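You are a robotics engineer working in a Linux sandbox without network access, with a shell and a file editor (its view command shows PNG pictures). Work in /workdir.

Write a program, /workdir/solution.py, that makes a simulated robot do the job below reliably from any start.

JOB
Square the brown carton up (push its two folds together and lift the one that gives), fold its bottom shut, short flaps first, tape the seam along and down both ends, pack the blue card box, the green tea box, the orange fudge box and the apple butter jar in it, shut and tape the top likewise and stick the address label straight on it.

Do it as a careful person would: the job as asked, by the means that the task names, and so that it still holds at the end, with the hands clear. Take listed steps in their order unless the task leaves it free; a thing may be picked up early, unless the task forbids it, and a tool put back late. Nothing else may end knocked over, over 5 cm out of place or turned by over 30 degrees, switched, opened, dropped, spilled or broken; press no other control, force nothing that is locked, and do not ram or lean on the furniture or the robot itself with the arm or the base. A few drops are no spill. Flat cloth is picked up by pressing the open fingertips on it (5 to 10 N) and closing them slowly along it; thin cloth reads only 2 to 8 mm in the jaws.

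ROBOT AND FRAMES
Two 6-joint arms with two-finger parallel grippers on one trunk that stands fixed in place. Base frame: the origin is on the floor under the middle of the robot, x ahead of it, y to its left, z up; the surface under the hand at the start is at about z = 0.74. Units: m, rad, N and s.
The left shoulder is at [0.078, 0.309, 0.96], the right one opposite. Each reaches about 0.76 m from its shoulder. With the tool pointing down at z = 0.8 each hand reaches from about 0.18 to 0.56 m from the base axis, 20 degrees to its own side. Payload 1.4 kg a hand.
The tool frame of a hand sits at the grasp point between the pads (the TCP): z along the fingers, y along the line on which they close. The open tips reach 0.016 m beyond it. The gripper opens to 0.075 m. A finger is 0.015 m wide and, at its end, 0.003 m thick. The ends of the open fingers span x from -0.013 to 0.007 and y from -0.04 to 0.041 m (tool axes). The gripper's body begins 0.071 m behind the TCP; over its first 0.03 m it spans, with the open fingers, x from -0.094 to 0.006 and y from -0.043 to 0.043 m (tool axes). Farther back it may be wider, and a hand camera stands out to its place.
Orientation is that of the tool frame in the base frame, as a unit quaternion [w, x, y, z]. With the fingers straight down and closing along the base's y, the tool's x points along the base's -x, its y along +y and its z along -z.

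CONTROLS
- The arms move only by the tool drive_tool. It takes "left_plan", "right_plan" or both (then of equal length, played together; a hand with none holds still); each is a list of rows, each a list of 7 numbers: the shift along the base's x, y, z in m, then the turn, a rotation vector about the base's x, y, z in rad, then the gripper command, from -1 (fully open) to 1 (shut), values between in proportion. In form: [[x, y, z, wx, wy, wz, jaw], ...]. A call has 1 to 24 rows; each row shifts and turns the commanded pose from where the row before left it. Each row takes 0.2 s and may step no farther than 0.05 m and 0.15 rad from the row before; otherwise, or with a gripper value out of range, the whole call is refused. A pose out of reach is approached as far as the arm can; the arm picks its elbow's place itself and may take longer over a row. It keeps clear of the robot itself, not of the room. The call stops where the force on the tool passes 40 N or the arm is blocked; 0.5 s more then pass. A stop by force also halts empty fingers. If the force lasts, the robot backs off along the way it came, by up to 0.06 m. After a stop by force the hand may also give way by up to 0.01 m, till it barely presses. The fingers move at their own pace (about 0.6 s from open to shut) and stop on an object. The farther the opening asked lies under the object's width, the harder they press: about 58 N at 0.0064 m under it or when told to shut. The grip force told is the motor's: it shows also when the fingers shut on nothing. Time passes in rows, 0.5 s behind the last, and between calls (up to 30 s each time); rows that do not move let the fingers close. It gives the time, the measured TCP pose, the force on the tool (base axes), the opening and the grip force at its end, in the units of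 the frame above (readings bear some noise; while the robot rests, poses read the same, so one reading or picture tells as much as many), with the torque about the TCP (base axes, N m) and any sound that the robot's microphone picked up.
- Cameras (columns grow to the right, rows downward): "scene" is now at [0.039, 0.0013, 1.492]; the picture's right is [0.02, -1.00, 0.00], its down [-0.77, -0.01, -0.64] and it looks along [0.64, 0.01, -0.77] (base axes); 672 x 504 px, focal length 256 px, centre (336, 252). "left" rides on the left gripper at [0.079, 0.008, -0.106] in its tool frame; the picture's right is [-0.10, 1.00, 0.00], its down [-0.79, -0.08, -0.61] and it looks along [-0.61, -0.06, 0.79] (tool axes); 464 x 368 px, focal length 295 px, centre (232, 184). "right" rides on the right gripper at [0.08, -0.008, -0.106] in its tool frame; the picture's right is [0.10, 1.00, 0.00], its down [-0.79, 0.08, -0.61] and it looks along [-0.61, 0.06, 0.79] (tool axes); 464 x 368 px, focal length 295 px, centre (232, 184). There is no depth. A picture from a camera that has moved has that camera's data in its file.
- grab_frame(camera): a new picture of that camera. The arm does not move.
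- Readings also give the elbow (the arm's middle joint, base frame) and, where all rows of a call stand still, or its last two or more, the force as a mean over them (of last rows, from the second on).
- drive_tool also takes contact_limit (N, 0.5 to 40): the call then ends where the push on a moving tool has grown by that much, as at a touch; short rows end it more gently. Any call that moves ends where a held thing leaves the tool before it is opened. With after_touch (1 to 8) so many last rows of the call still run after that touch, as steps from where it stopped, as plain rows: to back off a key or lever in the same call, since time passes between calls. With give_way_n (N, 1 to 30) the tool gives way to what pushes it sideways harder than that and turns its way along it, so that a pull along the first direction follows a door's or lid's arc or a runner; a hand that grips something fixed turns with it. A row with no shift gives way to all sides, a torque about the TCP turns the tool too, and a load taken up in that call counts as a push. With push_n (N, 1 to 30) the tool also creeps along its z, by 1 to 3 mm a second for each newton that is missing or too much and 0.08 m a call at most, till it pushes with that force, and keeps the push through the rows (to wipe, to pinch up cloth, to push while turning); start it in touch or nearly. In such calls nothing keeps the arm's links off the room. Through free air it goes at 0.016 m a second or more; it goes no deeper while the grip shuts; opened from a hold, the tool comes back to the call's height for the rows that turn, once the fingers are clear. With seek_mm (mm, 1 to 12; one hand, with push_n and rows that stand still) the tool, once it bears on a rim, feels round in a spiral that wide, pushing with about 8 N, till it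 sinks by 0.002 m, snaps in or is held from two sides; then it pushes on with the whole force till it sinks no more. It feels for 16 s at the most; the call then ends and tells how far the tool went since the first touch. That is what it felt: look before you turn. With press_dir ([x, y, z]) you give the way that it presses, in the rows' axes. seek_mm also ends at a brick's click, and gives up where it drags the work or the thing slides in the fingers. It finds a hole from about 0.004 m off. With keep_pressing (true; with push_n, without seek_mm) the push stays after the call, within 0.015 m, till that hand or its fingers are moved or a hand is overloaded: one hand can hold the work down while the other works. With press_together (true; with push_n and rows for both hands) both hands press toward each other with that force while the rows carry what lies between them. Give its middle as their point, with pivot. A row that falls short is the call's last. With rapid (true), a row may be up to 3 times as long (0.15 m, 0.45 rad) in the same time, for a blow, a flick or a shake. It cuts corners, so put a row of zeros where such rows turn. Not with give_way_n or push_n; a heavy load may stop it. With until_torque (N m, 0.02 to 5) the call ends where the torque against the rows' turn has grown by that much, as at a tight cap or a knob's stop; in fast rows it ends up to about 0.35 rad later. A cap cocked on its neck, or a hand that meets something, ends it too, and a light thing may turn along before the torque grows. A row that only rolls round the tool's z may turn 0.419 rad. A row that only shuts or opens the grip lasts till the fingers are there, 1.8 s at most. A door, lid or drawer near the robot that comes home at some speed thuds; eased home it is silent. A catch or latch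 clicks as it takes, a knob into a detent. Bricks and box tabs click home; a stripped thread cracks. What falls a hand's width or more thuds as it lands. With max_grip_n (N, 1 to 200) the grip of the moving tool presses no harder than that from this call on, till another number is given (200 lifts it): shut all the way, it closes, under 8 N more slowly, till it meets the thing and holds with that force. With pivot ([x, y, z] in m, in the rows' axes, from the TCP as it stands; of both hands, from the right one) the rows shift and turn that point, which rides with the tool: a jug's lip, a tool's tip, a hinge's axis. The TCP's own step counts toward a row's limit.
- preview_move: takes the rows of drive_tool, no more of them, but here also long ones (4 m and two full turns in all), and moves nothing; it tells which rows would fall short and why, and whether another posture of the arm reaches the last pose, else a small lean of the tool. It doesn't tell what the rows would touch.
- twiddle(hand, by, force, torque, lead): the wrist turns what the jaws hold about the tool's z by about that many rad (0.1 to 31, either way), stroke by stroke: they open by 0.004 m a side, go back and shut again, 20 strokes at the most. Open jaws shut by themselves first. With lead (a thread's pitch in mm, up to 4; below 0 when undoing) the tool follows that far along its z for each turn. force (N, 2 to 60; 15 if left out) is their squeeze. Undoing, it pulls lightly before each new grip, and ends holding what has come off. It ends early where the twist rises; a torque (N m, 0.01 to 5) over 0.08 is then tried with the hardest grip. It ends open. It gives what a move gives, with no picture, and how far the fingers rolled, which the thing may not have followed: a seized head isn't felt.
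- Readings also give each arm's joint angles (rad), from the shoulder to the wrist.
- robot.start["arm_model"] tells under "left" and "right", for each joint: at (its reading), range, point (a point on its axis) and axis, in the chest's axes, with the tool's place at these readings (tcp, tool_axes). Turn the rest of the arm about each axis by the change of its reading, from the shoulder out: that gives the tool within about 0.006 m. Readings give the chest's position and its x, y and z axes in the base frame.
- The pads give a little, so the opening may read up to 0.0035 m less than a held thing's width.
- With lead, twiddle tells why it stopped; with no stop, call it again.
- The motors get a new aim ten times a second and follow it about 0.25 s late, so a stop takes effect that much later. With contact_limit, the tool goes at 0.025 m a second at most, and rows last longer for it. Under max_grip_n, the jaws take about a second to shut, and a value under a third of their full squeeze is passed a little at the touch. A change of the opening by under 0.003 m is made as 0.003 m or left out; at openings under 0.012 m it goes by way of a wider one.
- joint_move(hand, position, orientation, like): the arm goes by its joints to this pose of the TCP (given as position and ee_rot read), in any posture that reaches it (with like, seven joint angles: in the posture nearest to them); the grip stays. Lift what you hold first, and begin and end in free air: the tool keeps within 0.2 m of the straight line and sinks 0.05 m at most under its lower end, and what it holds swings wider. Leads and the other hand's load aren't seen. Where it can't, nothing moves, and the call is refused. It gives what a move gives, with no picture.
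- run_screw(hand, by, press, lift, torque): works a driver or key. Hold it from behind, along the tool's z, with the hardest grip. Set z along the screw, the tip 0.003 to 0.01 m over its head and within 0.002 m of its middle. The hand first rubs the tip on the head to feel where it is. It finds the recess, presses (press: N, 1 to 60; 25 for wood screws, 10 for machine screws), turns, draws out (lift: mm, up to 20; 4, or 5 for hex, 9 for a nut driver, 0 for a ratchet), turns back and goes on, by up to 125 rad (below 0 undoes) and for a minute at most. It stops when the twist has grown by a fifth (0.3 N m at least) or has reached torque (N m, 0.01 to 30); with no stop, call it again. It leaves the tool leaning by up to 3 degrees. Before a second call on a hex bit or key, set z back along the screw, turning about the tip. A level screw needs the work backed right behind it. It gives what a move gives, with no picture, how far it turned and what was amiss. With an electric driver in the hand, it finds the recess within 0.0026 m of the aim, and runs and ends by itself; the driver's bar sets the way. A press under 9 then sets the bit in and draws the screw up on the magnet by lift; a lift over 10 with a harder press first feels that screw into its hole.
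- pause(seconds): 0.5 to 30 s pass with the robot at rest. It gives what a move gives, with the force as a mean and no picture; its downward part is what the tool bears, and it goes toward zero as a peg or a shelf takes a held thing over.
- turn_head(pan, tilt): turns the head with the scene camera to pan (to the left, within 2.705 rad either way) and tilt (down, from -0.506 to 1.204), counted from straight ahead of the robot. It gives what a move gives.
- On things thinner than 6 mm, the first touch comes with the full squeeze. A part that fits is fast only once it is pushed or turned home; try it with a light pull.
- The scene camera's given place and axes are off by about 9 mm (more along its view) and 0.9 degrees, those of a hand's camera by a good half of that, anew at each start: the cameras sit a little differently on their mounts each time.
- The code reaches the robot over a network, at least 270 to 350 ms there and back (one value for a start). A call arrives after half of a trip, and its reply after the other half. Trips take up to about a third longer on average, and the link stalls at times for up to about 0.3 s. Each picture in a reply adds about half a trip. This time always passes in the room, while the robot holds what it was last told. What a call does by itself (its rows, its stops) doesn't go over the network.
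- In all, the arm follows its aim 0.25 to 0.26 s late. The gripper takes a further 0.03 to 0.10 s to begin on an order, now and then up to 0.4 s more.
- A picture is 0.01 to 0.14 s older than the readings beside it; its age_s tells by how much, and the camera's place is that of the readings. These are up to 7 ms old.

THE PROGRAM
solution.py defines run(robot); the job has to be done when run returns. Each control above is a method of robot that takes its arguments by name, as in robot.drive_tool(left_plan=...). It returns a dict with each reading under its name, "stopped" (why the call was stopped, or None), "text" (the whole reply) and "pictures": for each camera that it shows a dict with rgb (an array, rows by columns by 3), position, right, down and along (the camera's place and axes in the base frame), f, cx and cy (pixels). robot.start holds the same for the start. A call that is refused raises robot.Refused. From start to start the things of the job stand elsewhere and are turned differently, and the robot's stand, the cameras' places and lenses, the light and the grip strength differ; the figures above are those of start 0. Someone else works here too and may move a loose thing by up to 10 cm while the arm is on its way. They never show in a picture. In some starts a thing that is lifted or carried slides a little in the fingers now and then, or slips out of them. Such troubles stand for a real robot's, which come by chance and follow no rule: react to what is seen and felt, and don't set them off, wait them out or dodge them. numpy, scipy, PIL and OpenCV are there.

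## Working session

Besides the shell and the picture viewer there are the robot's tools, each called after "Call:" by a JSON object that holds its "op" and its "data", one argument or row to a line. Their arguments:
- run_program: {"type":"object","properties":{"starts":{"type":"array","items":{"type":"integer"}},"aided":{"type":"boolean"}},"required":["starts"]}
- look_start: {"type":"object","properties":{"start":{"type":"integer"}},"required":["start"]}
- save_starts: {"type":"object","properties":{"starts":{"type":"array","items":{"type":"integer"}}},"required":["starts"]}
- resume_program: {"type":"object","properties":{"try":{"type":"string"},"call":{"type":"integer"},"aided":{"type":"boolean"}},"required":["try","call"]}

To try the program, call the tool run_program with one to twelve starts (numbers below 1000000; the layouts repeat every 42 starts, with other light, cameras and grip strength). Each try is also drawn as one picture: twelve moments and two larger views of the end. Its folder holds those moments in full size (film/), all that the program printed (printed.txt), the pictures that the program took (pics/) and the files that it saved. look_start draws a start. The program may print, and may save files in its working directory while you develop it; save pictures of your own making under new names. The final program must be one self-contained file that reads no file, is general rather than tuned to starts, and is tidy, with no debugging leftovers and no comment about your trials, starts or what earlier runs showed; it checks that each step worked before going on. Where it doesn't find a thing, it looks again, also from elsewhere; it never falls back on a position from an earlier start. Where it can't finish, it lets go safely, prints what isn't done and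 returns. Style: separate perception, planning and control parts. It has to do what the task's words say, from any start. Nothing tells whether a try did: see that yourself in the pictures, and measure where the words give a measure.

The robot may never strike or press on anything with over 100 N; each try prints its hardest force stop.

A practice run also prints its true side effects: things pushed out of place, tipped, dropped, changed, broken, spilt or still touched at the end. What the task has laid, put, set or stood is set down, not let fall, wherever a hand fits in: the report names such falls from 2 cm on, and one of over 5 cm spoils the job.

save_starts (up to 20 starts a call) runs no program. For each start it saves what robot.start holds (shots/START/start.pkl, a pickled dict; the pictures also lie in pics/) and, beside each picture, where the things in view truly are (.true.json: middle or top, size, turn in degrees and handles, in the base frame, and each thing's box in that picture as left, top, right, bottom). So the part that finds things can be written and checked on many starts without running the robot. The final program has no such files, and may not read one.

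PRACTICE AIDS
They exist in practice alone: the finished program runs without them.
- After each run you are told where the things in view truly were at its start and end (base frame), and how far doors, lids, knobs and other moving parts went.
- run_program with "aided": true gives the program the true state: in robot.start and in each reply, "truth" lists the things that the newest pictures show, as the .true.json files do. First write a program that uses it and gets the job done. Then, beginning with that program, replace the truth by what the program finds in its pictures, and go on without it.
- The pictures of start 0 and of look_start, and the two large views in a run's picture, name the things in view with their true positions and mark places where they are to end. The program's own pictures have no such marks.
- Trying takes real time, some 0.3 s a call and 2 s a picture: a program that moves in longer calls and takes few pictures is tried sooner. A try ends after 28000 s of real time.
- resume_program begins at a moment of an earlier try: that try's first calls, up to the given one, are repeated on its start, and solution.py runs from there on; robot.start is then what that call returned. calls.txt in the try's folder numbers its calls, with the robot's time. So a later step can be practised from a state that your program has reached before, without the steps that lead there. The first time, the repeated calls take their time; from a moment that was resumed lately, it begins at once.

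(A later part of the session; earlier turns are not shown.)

```bash
cd /workdir; python - <<'E'
s=open('src/60_scripts.py').read()
old=s[s.index('def plan_short_flaps'):s.index("    lean, inward, upright, roll = choices(")]
new='''def plan_wedging(carton, room):
    """Break the left flap's crease by bearing on its edge; between two level pushes a tube folds flat."""
    boxes = carton.boxes()
    room = room.touching(*boxes[:4], boxes[4], boxes[6])
    askew, roll = choices((0, -12, 12), (0, -10, 10))

    def phase(angle, force=0.0, rise=0.0):
        tilt = np.interp(angle, (10, 50, 90), (92, 80, 72))
        points = flap_keys(TO_LEFT, angle, Carton.FLAP, -0.012, 0)[0] + vectors(0, 0, 0.004 + rise)
        points = points + 0.022 * vectors(0, -sind(tilt + 15), -cosd(tilt + 15))
        return room, Path(LEFT, points, Rz(askew) @ tilted(0, -tilt, roll), 0,
                          force * vectors(0, -0.25 * ramp(angle, 50, 0), -1) * (0.5 + angle[:, None] / 100)
                          ).within(carton.rim)
    return choose((askew / 15) ** 2 + (roll / 12) ** 2, phase(V(0, 0), rise=V(0.04, 0.01)),
                  phase(np.arange(0, 91, 10), 5.5), phase(V(75, 60, 45, 35), rise=V(0, 0, 0.005, 0.03)))


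def plan_short_flaps(carton, room):
    """Fold both short flaps; the left hand holds its one down, the right bends its one well over."""
    rim, boxes = carton.rim, replace(carton, near=0, far=0).boxes()
    room = room.touching(*boxes[:4], boxes[4], boxes[6])
    askew, roll = choices((0, -12, 12), (0, -15, 15))

    def left(angle, clear=0.005, force=1.0, extra=NIL, shift=NIL):
        points, pushes = flap_keys(TO_LEFT, angle, 0.053, 0.022, clear, force * ramp(angle, carton.left - 6, 1.6 * carton.left))
        turn = Rz(askew) @ tilted(0, -np.interp(angle, (0, 90), (58, 68)), roll)
        return room, Path(LEFT, points + shift, turn, 0, pushes + extra).within(rim)
    angles = np.linspace(carton.left - 6, 90, 11)
    plan = choose((askew / 15) ** 2 + (roll / 15) ** 2,
                  left(angles[[0, 0]], V(0.04, 0.015), 0, shift=np.outer((0.04, 0), UP)),
                  left(angles),
                  left(V(94), force=0, extra=downward(17)),
                  left(V(90, 90, 90), V(0.008, 0.02, 0.04), 0, shift=np.outer((0, 0.02, 0.08), TO_LEFT)))

    angles = np.linspace(-6, 90, 11)
'''
s=s.replace(old,new)
s=s.replace("""                        V(0.008, 0.012, 0.012, 0.012, 0.012, 0.012, 0.012), gap=0),
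                  phase(last, last, 1, over=-0.036 * parts, gap=OPEN * parts),
                  phase(last + (90 - last) * parts, last, 1, over=-0.036),
""","""                        V(0.008, 0.012, 0.012, 0.012, 0.012, 0.012, 0.012), gap=0),
                  phase(last, last, 1, V(0.006, -0.002), gap=0),
                  phase(last + (90 - last) * parts, last, 1, over=-0.036 * parts),
""")
open('src/60_scripts.py','w').write(s)
s=open('src/80_job.py').read()
s=s.replace("enter, hook, pinch, carry, unpinch, settle, leave","enter, hook, pinch, carry, land, settle, leave").replace("""        driver.follow(unpinch)
""","""        driver.follow(land, step=0.005)
        driver.grip(arm, OPEN)
""")
s=s.replace('''    def fold(self):
        """Fold the short flaps, then the long ones; the left hand is left holding them down."""
        driver, scene, carton = self.driver, self.scene, self.look()
''','''    def wedge(self):
        driver, carton = self.driver, self.look()
        approach, fold, back = plan_wedging(carton, self.room(carton))
        self.go(approach)
        self.eye.confirm(carton)
        driver.follow(approach, step=0.015)
        driver.settle(LEFT, within=0.002)
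        driver.follow(fold, step=0.012, every=3, steer=[LEFT], guard=0.025)
        driver.pause(3)
        driver.follow(back)
        self.scene.carton = replace(carton, left=40)

    def fold(self):
        """Fold the short flaps, then the long ones; the left hand is left holding them down."""
        if not self.scene.carton.tail_shut and self.scene.carton.left < 20:
            self.wedge()
        driver, scene, carton = self.driver, self.scene, self.look()
''')
open('src/80_job.py','w').write(s)
s=open('src/65_places.py').read()
s=s.replace("        return plan_sealing(carton, table, room) + Plan(cost=later.cost)\n\n    def at_top","        return plan_sealing(carton, table, room) + plan_wedging(carton, room) + Plan(cost=later.cost)\n\n    def at_top")
open('src/65_places.py','w').write(s)
s=open('src/hook.py').read()
s=s.replace("            if r.get('truth'):","            if 'out of reach' in r.get('text',''): print(r['text'][:330])\n            if r.get('truth'):")
open('src/hook.py','w').write(s)
E
python build.py e_job.py 058 "stand it b" "PEEK='stand,fold,tape'"; python tr.py 060 162 170
```

```text
resume 058_start19 call 105 88179
```

Call:
{"op": "resume_program", "data": {
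  "try": "058_start19",
  "call": 105,
  "aided": true
}}

```text
start 19: the program ran to its end; ended at 338 s after 29 calls; force stops 0; side effects: none; picture: runs/061_start19/film.png
truly, at the start (base frame, m): blue card box middle [0.434, 0.144, 0.75], turned -100.0 degrees; brown carton inside top [0.404, -0.172, 0.823], turned -87.0 degrees; green tea box middle [0.302, 0.18, 0.759], turned 10.0 degrees; orange fudge box middle [0.436, 0.259, 0.755], turned 123.0 degrees; apple butter jar middle [0.615, 0.021, 0.764], turned 136.0 degrees; address label middle [0.565, 0.14, 0.815], turned -90.0 degrees; brown carton left bottom flap middle [0.36, -0.144, 0.748], turned to 0.0 degrees (shut 90.0, open 0.0); brown carton front bottom flap middle [0.358, -0.174, 0.742], turned to 0.0 degrees (shut 90.0, open 0.0); brown carton left wall middle [0.447, -0.14, 0.748], turned to 2.0 degrees (shut 90.0, open 0.0); brown carton back bottom flap middle [0.364, -0.334, 0.751], turned to 0.0 degrees (shut 90.0, open 0.0); brown carton back wall middle [0.456, -0.33, 0.751], turned to 178.0 degrees (shut 90.0, open 0.0); brown carton left top flap middle [0.535, -0.136, 0.748], turned to 0.0 degrees (shut 90.0, open 0.0); brown carton front top flap middle [0.54, -0.166, 0.742], turned to 0.0 degrees (shut 90.0, open 0.0); brown carton back top flap middle [0.547, -0.326, 0.751], turned to 0.0 degrees (shut 90.0, open 0.0); red tape gun middle [0.434, -0.536, 0.769], turned 10.0 degrees; leaflet middle [0.759, -0.22, 0.873], turned -90.0 degrees
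truly, at the end (base frame, m): brown carton middle [0.342, -0.177, 0.871], turned -54.0 degrees; blue card box middle [0.434, 0.144, 0.75], turned -100.0 degrees; brown carton inside top [0.408, -0.129, 0.916], turned -54.0 degrees; green tea box middle [0.302, 0.18, 0.759], turned 10.0 degrees; orange fudge box middle [0.436, 0.259, 0.755], turned 123.0 degrees; apple butter jar middle [0.615, 0.021, 0.764], turned 136.0 degrees; address label middle [0.565, 0.14, 0.815], turned -90.0 degrees
truly, parts that move: brown carton left bottom flap turns from 90 (shut) to 0 (open) degrees: 0 at the start, 0 to 1.3 on the way, 1.3 at the end; brown carton front bottom flap turns from 90 (shut) to 0 (open) degrees: 0 at the start, 0 to 0 on the way, -0 at the end; brown carton left wall turns from 90 (shut) to 0 (open) degrees: 2 at the start, 2 to 90.7 on the way, 86.3 at the end; brown carton back bottom flap turns from 90 (shut) to 0 (open) degrees: 0 at the start, -1.4 to 0.1 on the way, 0.1 at the end; brown carton back wall turns from 90 (shut) to 0 (open) degrees: 178 at the start, 89.3 to 178 on the way, 93.7 at the end; brown carton left top flap turns from 90 (shut) to 0 (open) degrees: 0 at the start, 0 to 0 on the way, -0 at the end; brown carton front top flap turns from 90 (shut) to 0 (open) degrees: 0 at the start, 0 to 2 on the way, 1.4 at the end; brown carton back top flap turns from 90 (shut) to 0 (open) degrees: 0 at the start, 0 to 0 on the way, 0 at the end
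# stand it bottom up 105 283s
 C 460 -168 2 ly s91 [0 0 0 0]  ~ -6,-0,-1 
 c 460 -168 2 ly s91 [-0 2 -1 1] 
   114 enter r[0,0,0] 460 -168 2 ly s91 [-0 2 -1 1] 
   116 hook r[-1,0,4] 521 -164 1 ly s90 [-0 2 -1 1] res89
   118 pinch r[0,0,5] 517 -161 2 ly s87 [-0 2 -1 1] res89
   123 carry r[-2,0,0] 405 -131 35 up s87 [-0 2 -1 1] res64
   125 land r[-3,-1,1] 406 -130 36 up s87 [-0 2 -1 1] res47
   128 settle r[-1,0,-2] 410 -133 36 up s86 [-0 1 0 1] 
   130 leave r[-1,0,1] 410 -133 36 up s86 [-0 1 0 1] 
 C 407 -128 36 up s91 [0 0 0 0]  ~ -1,-4,0 s85
# fold the bottom shut 133 337s
 C 407 -128 36 up s91 [0 0 0 0]  ~ 1,-7,1 
Trying to fold the bottom shut: the left hand has no room for the move.
Not done: fold the bottom shut; tape the bottom; lay it on its side; stand it upright; pack the blue card box; pack the green tea box; pack the apple butter jar; pack the orange fudge box; fold the top shut; tape the top; stick the label on; put the tape gun back.
```

```bash
cd /workdir; python - <<'E'
s=open('t_map.py').read()
s=s.replace("F={'sq'","F={'wedge':lambda c:plan_wedging(S(c,False),room),'sq'")
open('t_map.py','w').write(s)
s=open('src/hook.py').read()
s=s.replace("""        if best is None or e<best[1]: best=replace(c,x=r.x[0],y=r.x[1],yaw=r.x[2]),e
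""","""        if best is None or e<best[1]: best=replace(c,x=r.x[0],y=r.x[1],yaw=r.x[2]),e
        if standing and len(A)>3:
            R=Rotation.align_vectors(B-B.mean(0),A-A.mean(0))[0].as_matrix(); foot=B.mean(0)+R@(V(-.083,0,TABLE_Z)-A.mean(0)); global TILT
            TILT='ypr %d,%d,%d'%tuple(Rotation.from_matrix(R).as_euler('ZYX',degrees=True))+' foot %d,%d,%d'%tuple((foot-TABLE_Z*UP)*1000)
""").replace("PEEK=''","TILT=''; PEEK=''")
open('src/hook.py','w').write(s)
s=open('e_job.py').read()
s=s.replace("""brief(t) if t else '','res%.0f'%(e*1000) if t and e>.004 else '',*extra""","""(brief(t) if e<.012 else TILT) if t else '','res%.0f'%(e*1000) if t and .012>e>.004 else '',*extra""")
open('e_job.py','w').write(s)
E
python build.py; python why.py wedge:.407,-.128,36 wedge:.435,-.11,34; python - <<'E'
from dv import *
import core
from core import *
for n,L in logs('061'):
    for e in L[2:]:
        v,S=view_of(e); true_carton(e['T'],S.carton); p,R=RIGHT.chain(joints(e,RIGHT))[:2]; print(e['n'],core.TILT,(p+R@TIP)*1000,e['right_finger_gap'])
    mont([L[i]['pic']['rgb'][100:340,230:530] for i in(5,6,7,8)],4)
print(Carton(.435,-.11,34).frame.at(-.083,0,0)*1000)
E
```

```text
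-- wedge:.407,-.128,36
left variant [0. 0.] of 9 own 0.0 margin 0.21 (ph 1) phase 1 key 9 -0.014 ('touch', 4) [-0.079  0.03  -0.086]
the left hand has no room for the move
-- wedge:.435,-.11,34
left variant [0. 0.] of 9 own 0.0 margin 0.23 (ph 1) phase 1 key 9 -0.014 ('touch', 4) [-0.079  0.03  -0.086]
the left hand has no room for the move
114 ypr -33,-89,35 foot 591,-163,0 [ 366.  -171.6  913. ] 0.075
116 ypr 0,-59,0 foot 591,-163,0 [ 489.7 -166.4 1026.9] 0.075
118 ypr 5,-60,-5 foot 590,-171,3 [ 471.6 -167.3  994.2] 0.0025
123 ypr 34,-16,-2 foot 378,-158,19 [ 449.8 -101.5 1019.6] 0.0025
125 ypr 35,-15,-2 foot 376,-159,5 [ 451.1  -99.6 1004.6] 0.0025
128 ypr 36,0,0 foot 343,-182,0 [481.5 -79.7 967. ] 0.075
130 ypr 36,0,0 foot 343,-182,0 [ 482.6  -78.4 1010.7] 0.075
133 ypr 36,0,0 foot 343,-182,0 [  93.2 -575.3 1030. ] 0.0
134 ypr 36,0,0 foot 343,-182,0 [  93.2 -575.3 1030. ] 0.0
[ 366.2 -156.4  740. ]
```

View /workdir/v/a.png

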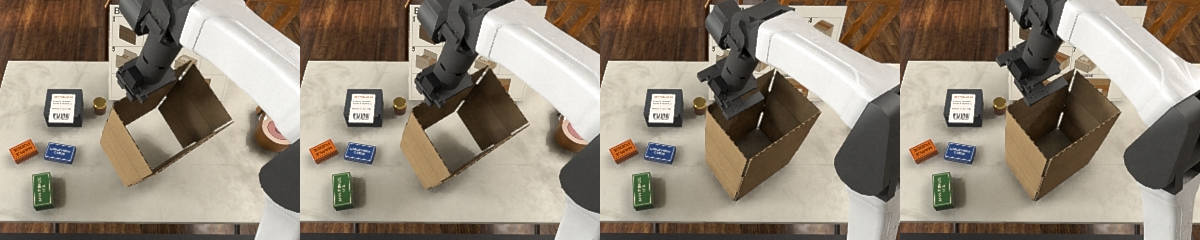

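```bash
cd /workdir; python - <<'E'
s=open('src/60_scripts.py').read()
old=s[s.index("    edge = vectors(-tail"):s.index("    shares = V(0, 0, 0.3, 0.6, 1, 1)")]
new='''    hinge = vectors(-tail - Carton.WALL / 2, arm.side * along, high - Carton.CARD / 2)
    turn = Rz(-arm.side * askew) @ tilted(90, 0, -90 * arm.side)

    def tipped(angles, shares, lift=0.0):
        """Frames on the edge on which the carton stands."""
        frames = tube.toward(target, shares)
        return frames.child(vectors(tail * (1 - shares) - high / 2 * shares, 0, lift), Ry(angles))

    def phase(angles, shares, lift=0.0, over=0.0, back=0.0, gap=OPEN):
        """The hand tips from its first to its last pitch; beyond that the flap bends."""
        edge = tipped(angles, shares, lift).place(hinge) + tipped(np.minimum(angles, last), shares).along(-Carton.FLAP, 0, 0)
        points = vectors(0.012, 0, over) - np.asarray(back)[..., None] * turn[..., 2]
        return room, Path(arm, points, turn, gap, spot=NIL).within(Frame(edge, tipped(np.clip(angles, first, last), shares).axes))
    parts = np.linspace(0, 1, 7)
    plan = choose((askew / 45) ** 2 + (first - 30) / 25 + (75 - last) / 25 + 12 * along,
                  phase(0, 0, over=V(0.02, 0.025), back=V(0.06, 0)),
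                  phase(first * parts, 0, over=0.036),
                  phase(first, 0, over=0.036 * (1 - parts), gap=OPEN * (1 - parts)),
                  phase(first + (last - first) * parts, parts, 0.004 + 0.006 * (parts > 0), gap=0),
                  phase(last + (90 - last) * parts, 1, 0.004 - 0.01 * parts, gap=0),
                  phase(90, 1, over=0.012, back=V(0, 0.045)))
'''
s=s.replace(old,new)
s=s.replace("tilt = np.interp(angle, (10, 50, 90), (92, 80, 72))","tilt = np.interp(angle, (10, 50, 72), (92, 80, 75))").replace("phase(np.arange(0, 91, 10), 5.5), phase(V(75, 60, 45, 35)","phase(np.arange(0, 73, 9), 5.5), phase(V(60, 50, 35, 25)")
open('src/60_scripts.py','w').write(s)
s=open('src/80_job.py').read()
s=s.replace("carry, land, settle, leave","carry, land, leave").replace("""        driver.follow(land, step=0.005)
        driver.grip(arm, OPEN)
        driver.follow(settle, step=0.008)
""","""        driver.follow(land, step=0.008, every=5, steer=[arm])
        driver.relax(arm)
        driver.grip(arm, OPEN)
""").replace("left=40","left=28")
open('src/80_job.py','w').write(s)
E
python build.py e_job.py 058 "stand it b" "PEEK='stand,fold,tape'"; python t_map.py wedge:28,40
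```

```text
resume 058_start19 call 105 88179
wedge yaws (28, 40) y [-0.04 -0.07 -0.1  -0.13 -0.16 -0.19 -0.22 -0.25]
0.33  l#  7  5  5  5  5  5  5 | l#  7  5  5  5  5  5  5 |
0.36   6  5  5  5  5  5  5  5 |  8  6  5  5  5  5  5  5 |
0.39   5  5  5  5  5  5  5  5 |  6  5  5  5  5  5  5  5 |
0.42   5  5  5  5  5  5  5  5 |  5  5  5  5  5  5  5  5 |
0.45   5  5  5  5  5  5  5  5 |  5  5  5  5  5  5  5  5 |
0.48   5  5  5  5  5  5  5  5 |  5  5  5  5  5  5  5  5 |
0.51   5  5  5  5  5  5  5  5 |  5  5  5  5  5  5  5  5 |
0.01 s each
```

Call:
{"op": "resume_program", "data": {
  "try": "058_start19",
  "call": 105,
  "aided": true
}}

```text
start 19: the program ran to its end; ended at 361 s after 42 calls; force stops 0; side effects: care carton left bottom is still touched; picture: runs/062_start19/film.png
truly, at the start (base frame, m): blue card box middle [0.434, 0.144, 0.75], turned -100.0 degrees; brown carton inside top [0.404, -0.172, 0.823], turned -87.0 degrees; green tea box middle [0.302, 0.18, 0.759], turned 10.0 degrees; orange fudge box middle [0.436, 0.259, 0.755], turned 123.0 degrees; apple butter jar middle [0.615, 0.021, 0.764], turned 136.0 degrees; address label middle [0.565, 0.14, 0.815], turned -90.0 degrees; brown carton left bottom flap middle [0.36, -0.144, 0.748], turned to 0.0 degrees (shut 90.0, open 0.0); brown carton front bottom flap middle [0.358, -0.174, 0.742], turned to 0.0 degrees (shut 90.0, open 0.0); brown carton left wall middle [0.447, -0.14, 0.748], turned to 2.0 degrees (shut 90.0, open 0.0); brown carton back bottom flap middle [0.364, -0.334, 0.751], turned to 0.0 degrees (shut 90.0, open 0.0); brown carton back wall middle [0.456, -0.33, 0.751], turned to 178.0 degrees (shut 90.0, open 0.0); brown carton left top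 flap middle [0.535, -0.136, 0.748], turned to 0.0 degrees (shut 90.0, open 0.0); brown carton front top flap middle [0.54, -0.166, 0.742], turned to 0.0 degrees (shut 90.0, open 0.0); brown carton back top flap middle [0.547, -0.326, 0.751], turned to 0.0 degrees (shut 90.0, open 0.0); red tape gun middle [0.434, -0.536, 0.769], turned 10.0 degrees; leaflet middle [0.759, -0.22, 0.873], turned -90.0 degrees
truly, at the end (base frame, m): brown carton middle [0.403, -0.219, 0.871], turned -49.0 degrees; blue card box middle [0.434, 0.144, 0.75], turned -100.0 degrees; brown carton inside top [0.464, -0.165, 0.916], turned -49.0 degrees; green tea box middle [0.302, 0.18, 0.759], turned 10.0 degrees; orange fudge box middle [0.436, 0.259, 0.755], turned 123.0 degrees; apple butter jar middle [0.615, 0.021, 0.764], turned 136.0 degrees; address label middle [0.565, 0.14, 0.815], turned -90.0 degrees; brown carton left bottom flap middle [0.398, -0.089, 0.959], turned to 2.9 degrees (shut 90.0, open 0.0); brown carton front bottom flap middle [0.403, -0.219, 0.963], turned to -0.0 degrees (shut 90.0, open 0.0); brown carton left wall middle [0.397, -0.088, 0.871], turned to 83.3 degrees (shut 90.0, open 0.0); brown carton back bottom flap middle [0.533, -0.13, 0.962], turned to 8.3 degrees (shut 90.0, open 0.0); brown carton back wall middle [0.538, -0.126, 0.871], turned to 96.7 degrees (shut 90.0, open 0.0); brown carton left top flap middle [0.397, -0.088, 0.784], turned to -0.0 degrees (shut 90.0, open 0.0); brown carton right bottom flap middle [0.542, -0.257, 0.959], turned to 1.4 degrees (shut 90.0, open 0.0); brown carton front top flap middle [0.403, -0.218, 0.78], turned to 1.0 degrees (shut 90.0, open 0.0); brown carton right wall middle [0.543, -0.257, 0.871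], turned to 83.3 degrees (shut 90.0, open 0.0)
truly, parts that move: brown carton left bottom flap turns from 90 (shut) to 0 (open) degrees: 0 at the start, 0 to 2.9 on the way, 2.9 at the end; brown carton front bottom flap turns from 90 (shut) to 0 (open) degrees: 0 at the start, 0 to 0 on the way, -0 at the end; brown carton left wall turns from 90 (shut) to 0 (open) degrees: 2 at the start, 2 to 90.8 on the way, 83.3 at the end; brown carton back bottom flap turns from 90 (shut) to 0 (open) degrees: 0 at the start, -1.3 to 22.6 on the way, 8.3 at the end; brown carton back wall turns from 90 (shut) to 0 (open) degrees: 178 at the start, 89.2 to 178 on the way, 96.7 at the end; brown carton left top flap turns from 90 (shut) to 0 (open) degrees: 0 at the start, 0 to 0 on the way, -0 at the end; brown carton front top flap turns from 90 (shut) to 0 (open) degrees: 0 at the start, 0 to 2.7 on the way, 1 at the end; brown carton back top flap turns from 90 (shut) to 0 (open) degrees: 0 at the start, 0 to 0.1 on the way, 0.1 at the end
# stand it bottom up 105 283s
 C 460 -168 2 ly s91 [0 0 0 0]  ~ -6,-0,-1 
 c 460 -168 2 ly s91 [-0 2 -1 1] 
   114 enter r[1,1,0] 460 -168 2 ly s91 [-0 2 -1 1] 
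   116 hook r[-1,0,5] ypr 0,-59,0 foot 590,-164,0 
   118 pinch r[-1,1,5] ypr 5,-60,-5 foot 589,-171,2 
   123 carry r[-1,0,0] ypr 35,-27,-3 foot 378,-156,18 
   128 land r[-4,-4,-8] ypr 34,-4,-1 foot 385,-147,2 
   132 leave r[-1,0,4] 420 -117 40 up s90 [-0 1 8 1] 
 C 419 -116 40 up s91 [0 0 0 0]  ~ -6,-2,2 s88
# fold the bottom shut 135 340s
 C 419 -116 40 up s91 [0 0 0 0]  ~ -5,-3,1 
 c 420 -117 40 up s90 [-0 1 8 1] 
   141 approach l[0,0,0] 420 -117 40 up s90 [-0 1 8 1] 
   147 fold l[0,6,-31] 470 -173 41 up s83 [-0 1 8 3] 
Trying to fold the bottom shut: the left hand met something.
Not done: fold the bottom shut; tape the bottom; lay it on its side; stand it upright; pack the blue card box; pack the green tea box; pack the apple butter jar; pack the orange fudge box; fold the top shut; tape the top; stick the label on; put the tape gun back.
```

```bash
cd /workdir && ls && wc -l src/*
```

```text
__pycache__
build.py
core.py
crop.py
cs.py
dv.py
e_cal.py
e_err.py
e_job.py
e_prev.py
e_survey.py
hm.py
lay.py
layouts.pkl
lib.py
mock.py
mont.py
old
pics
runs
s1.py
s2.py
s3.py
s4.py
sc.py
shots
solution.py
src
start0
t_c.py
t_cal.py
t_cal2.py
t_cal3.py
t_cal4.py
t_cal5.py
t_cal6.py
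t_cam.py
t_cov.py
t_err.py
t_lay.py
t_map.py
t_per.py
t_places.py
t_pnp.py
t_tip.py
tr.py
v
vis.py
why.py
   148 src/10_geometry.py
   135 src/20_robot.py
   222 src/30_things.py
   339 src/40_perception.py
   235 src/50_planning.py
   413 src/60_scripts.py
   121 src/65_places.py
   176 src/70_control.py
    93 src/75_eye.py
   379 src/80_job.py
    70 src/hook.py
  2331 total
```

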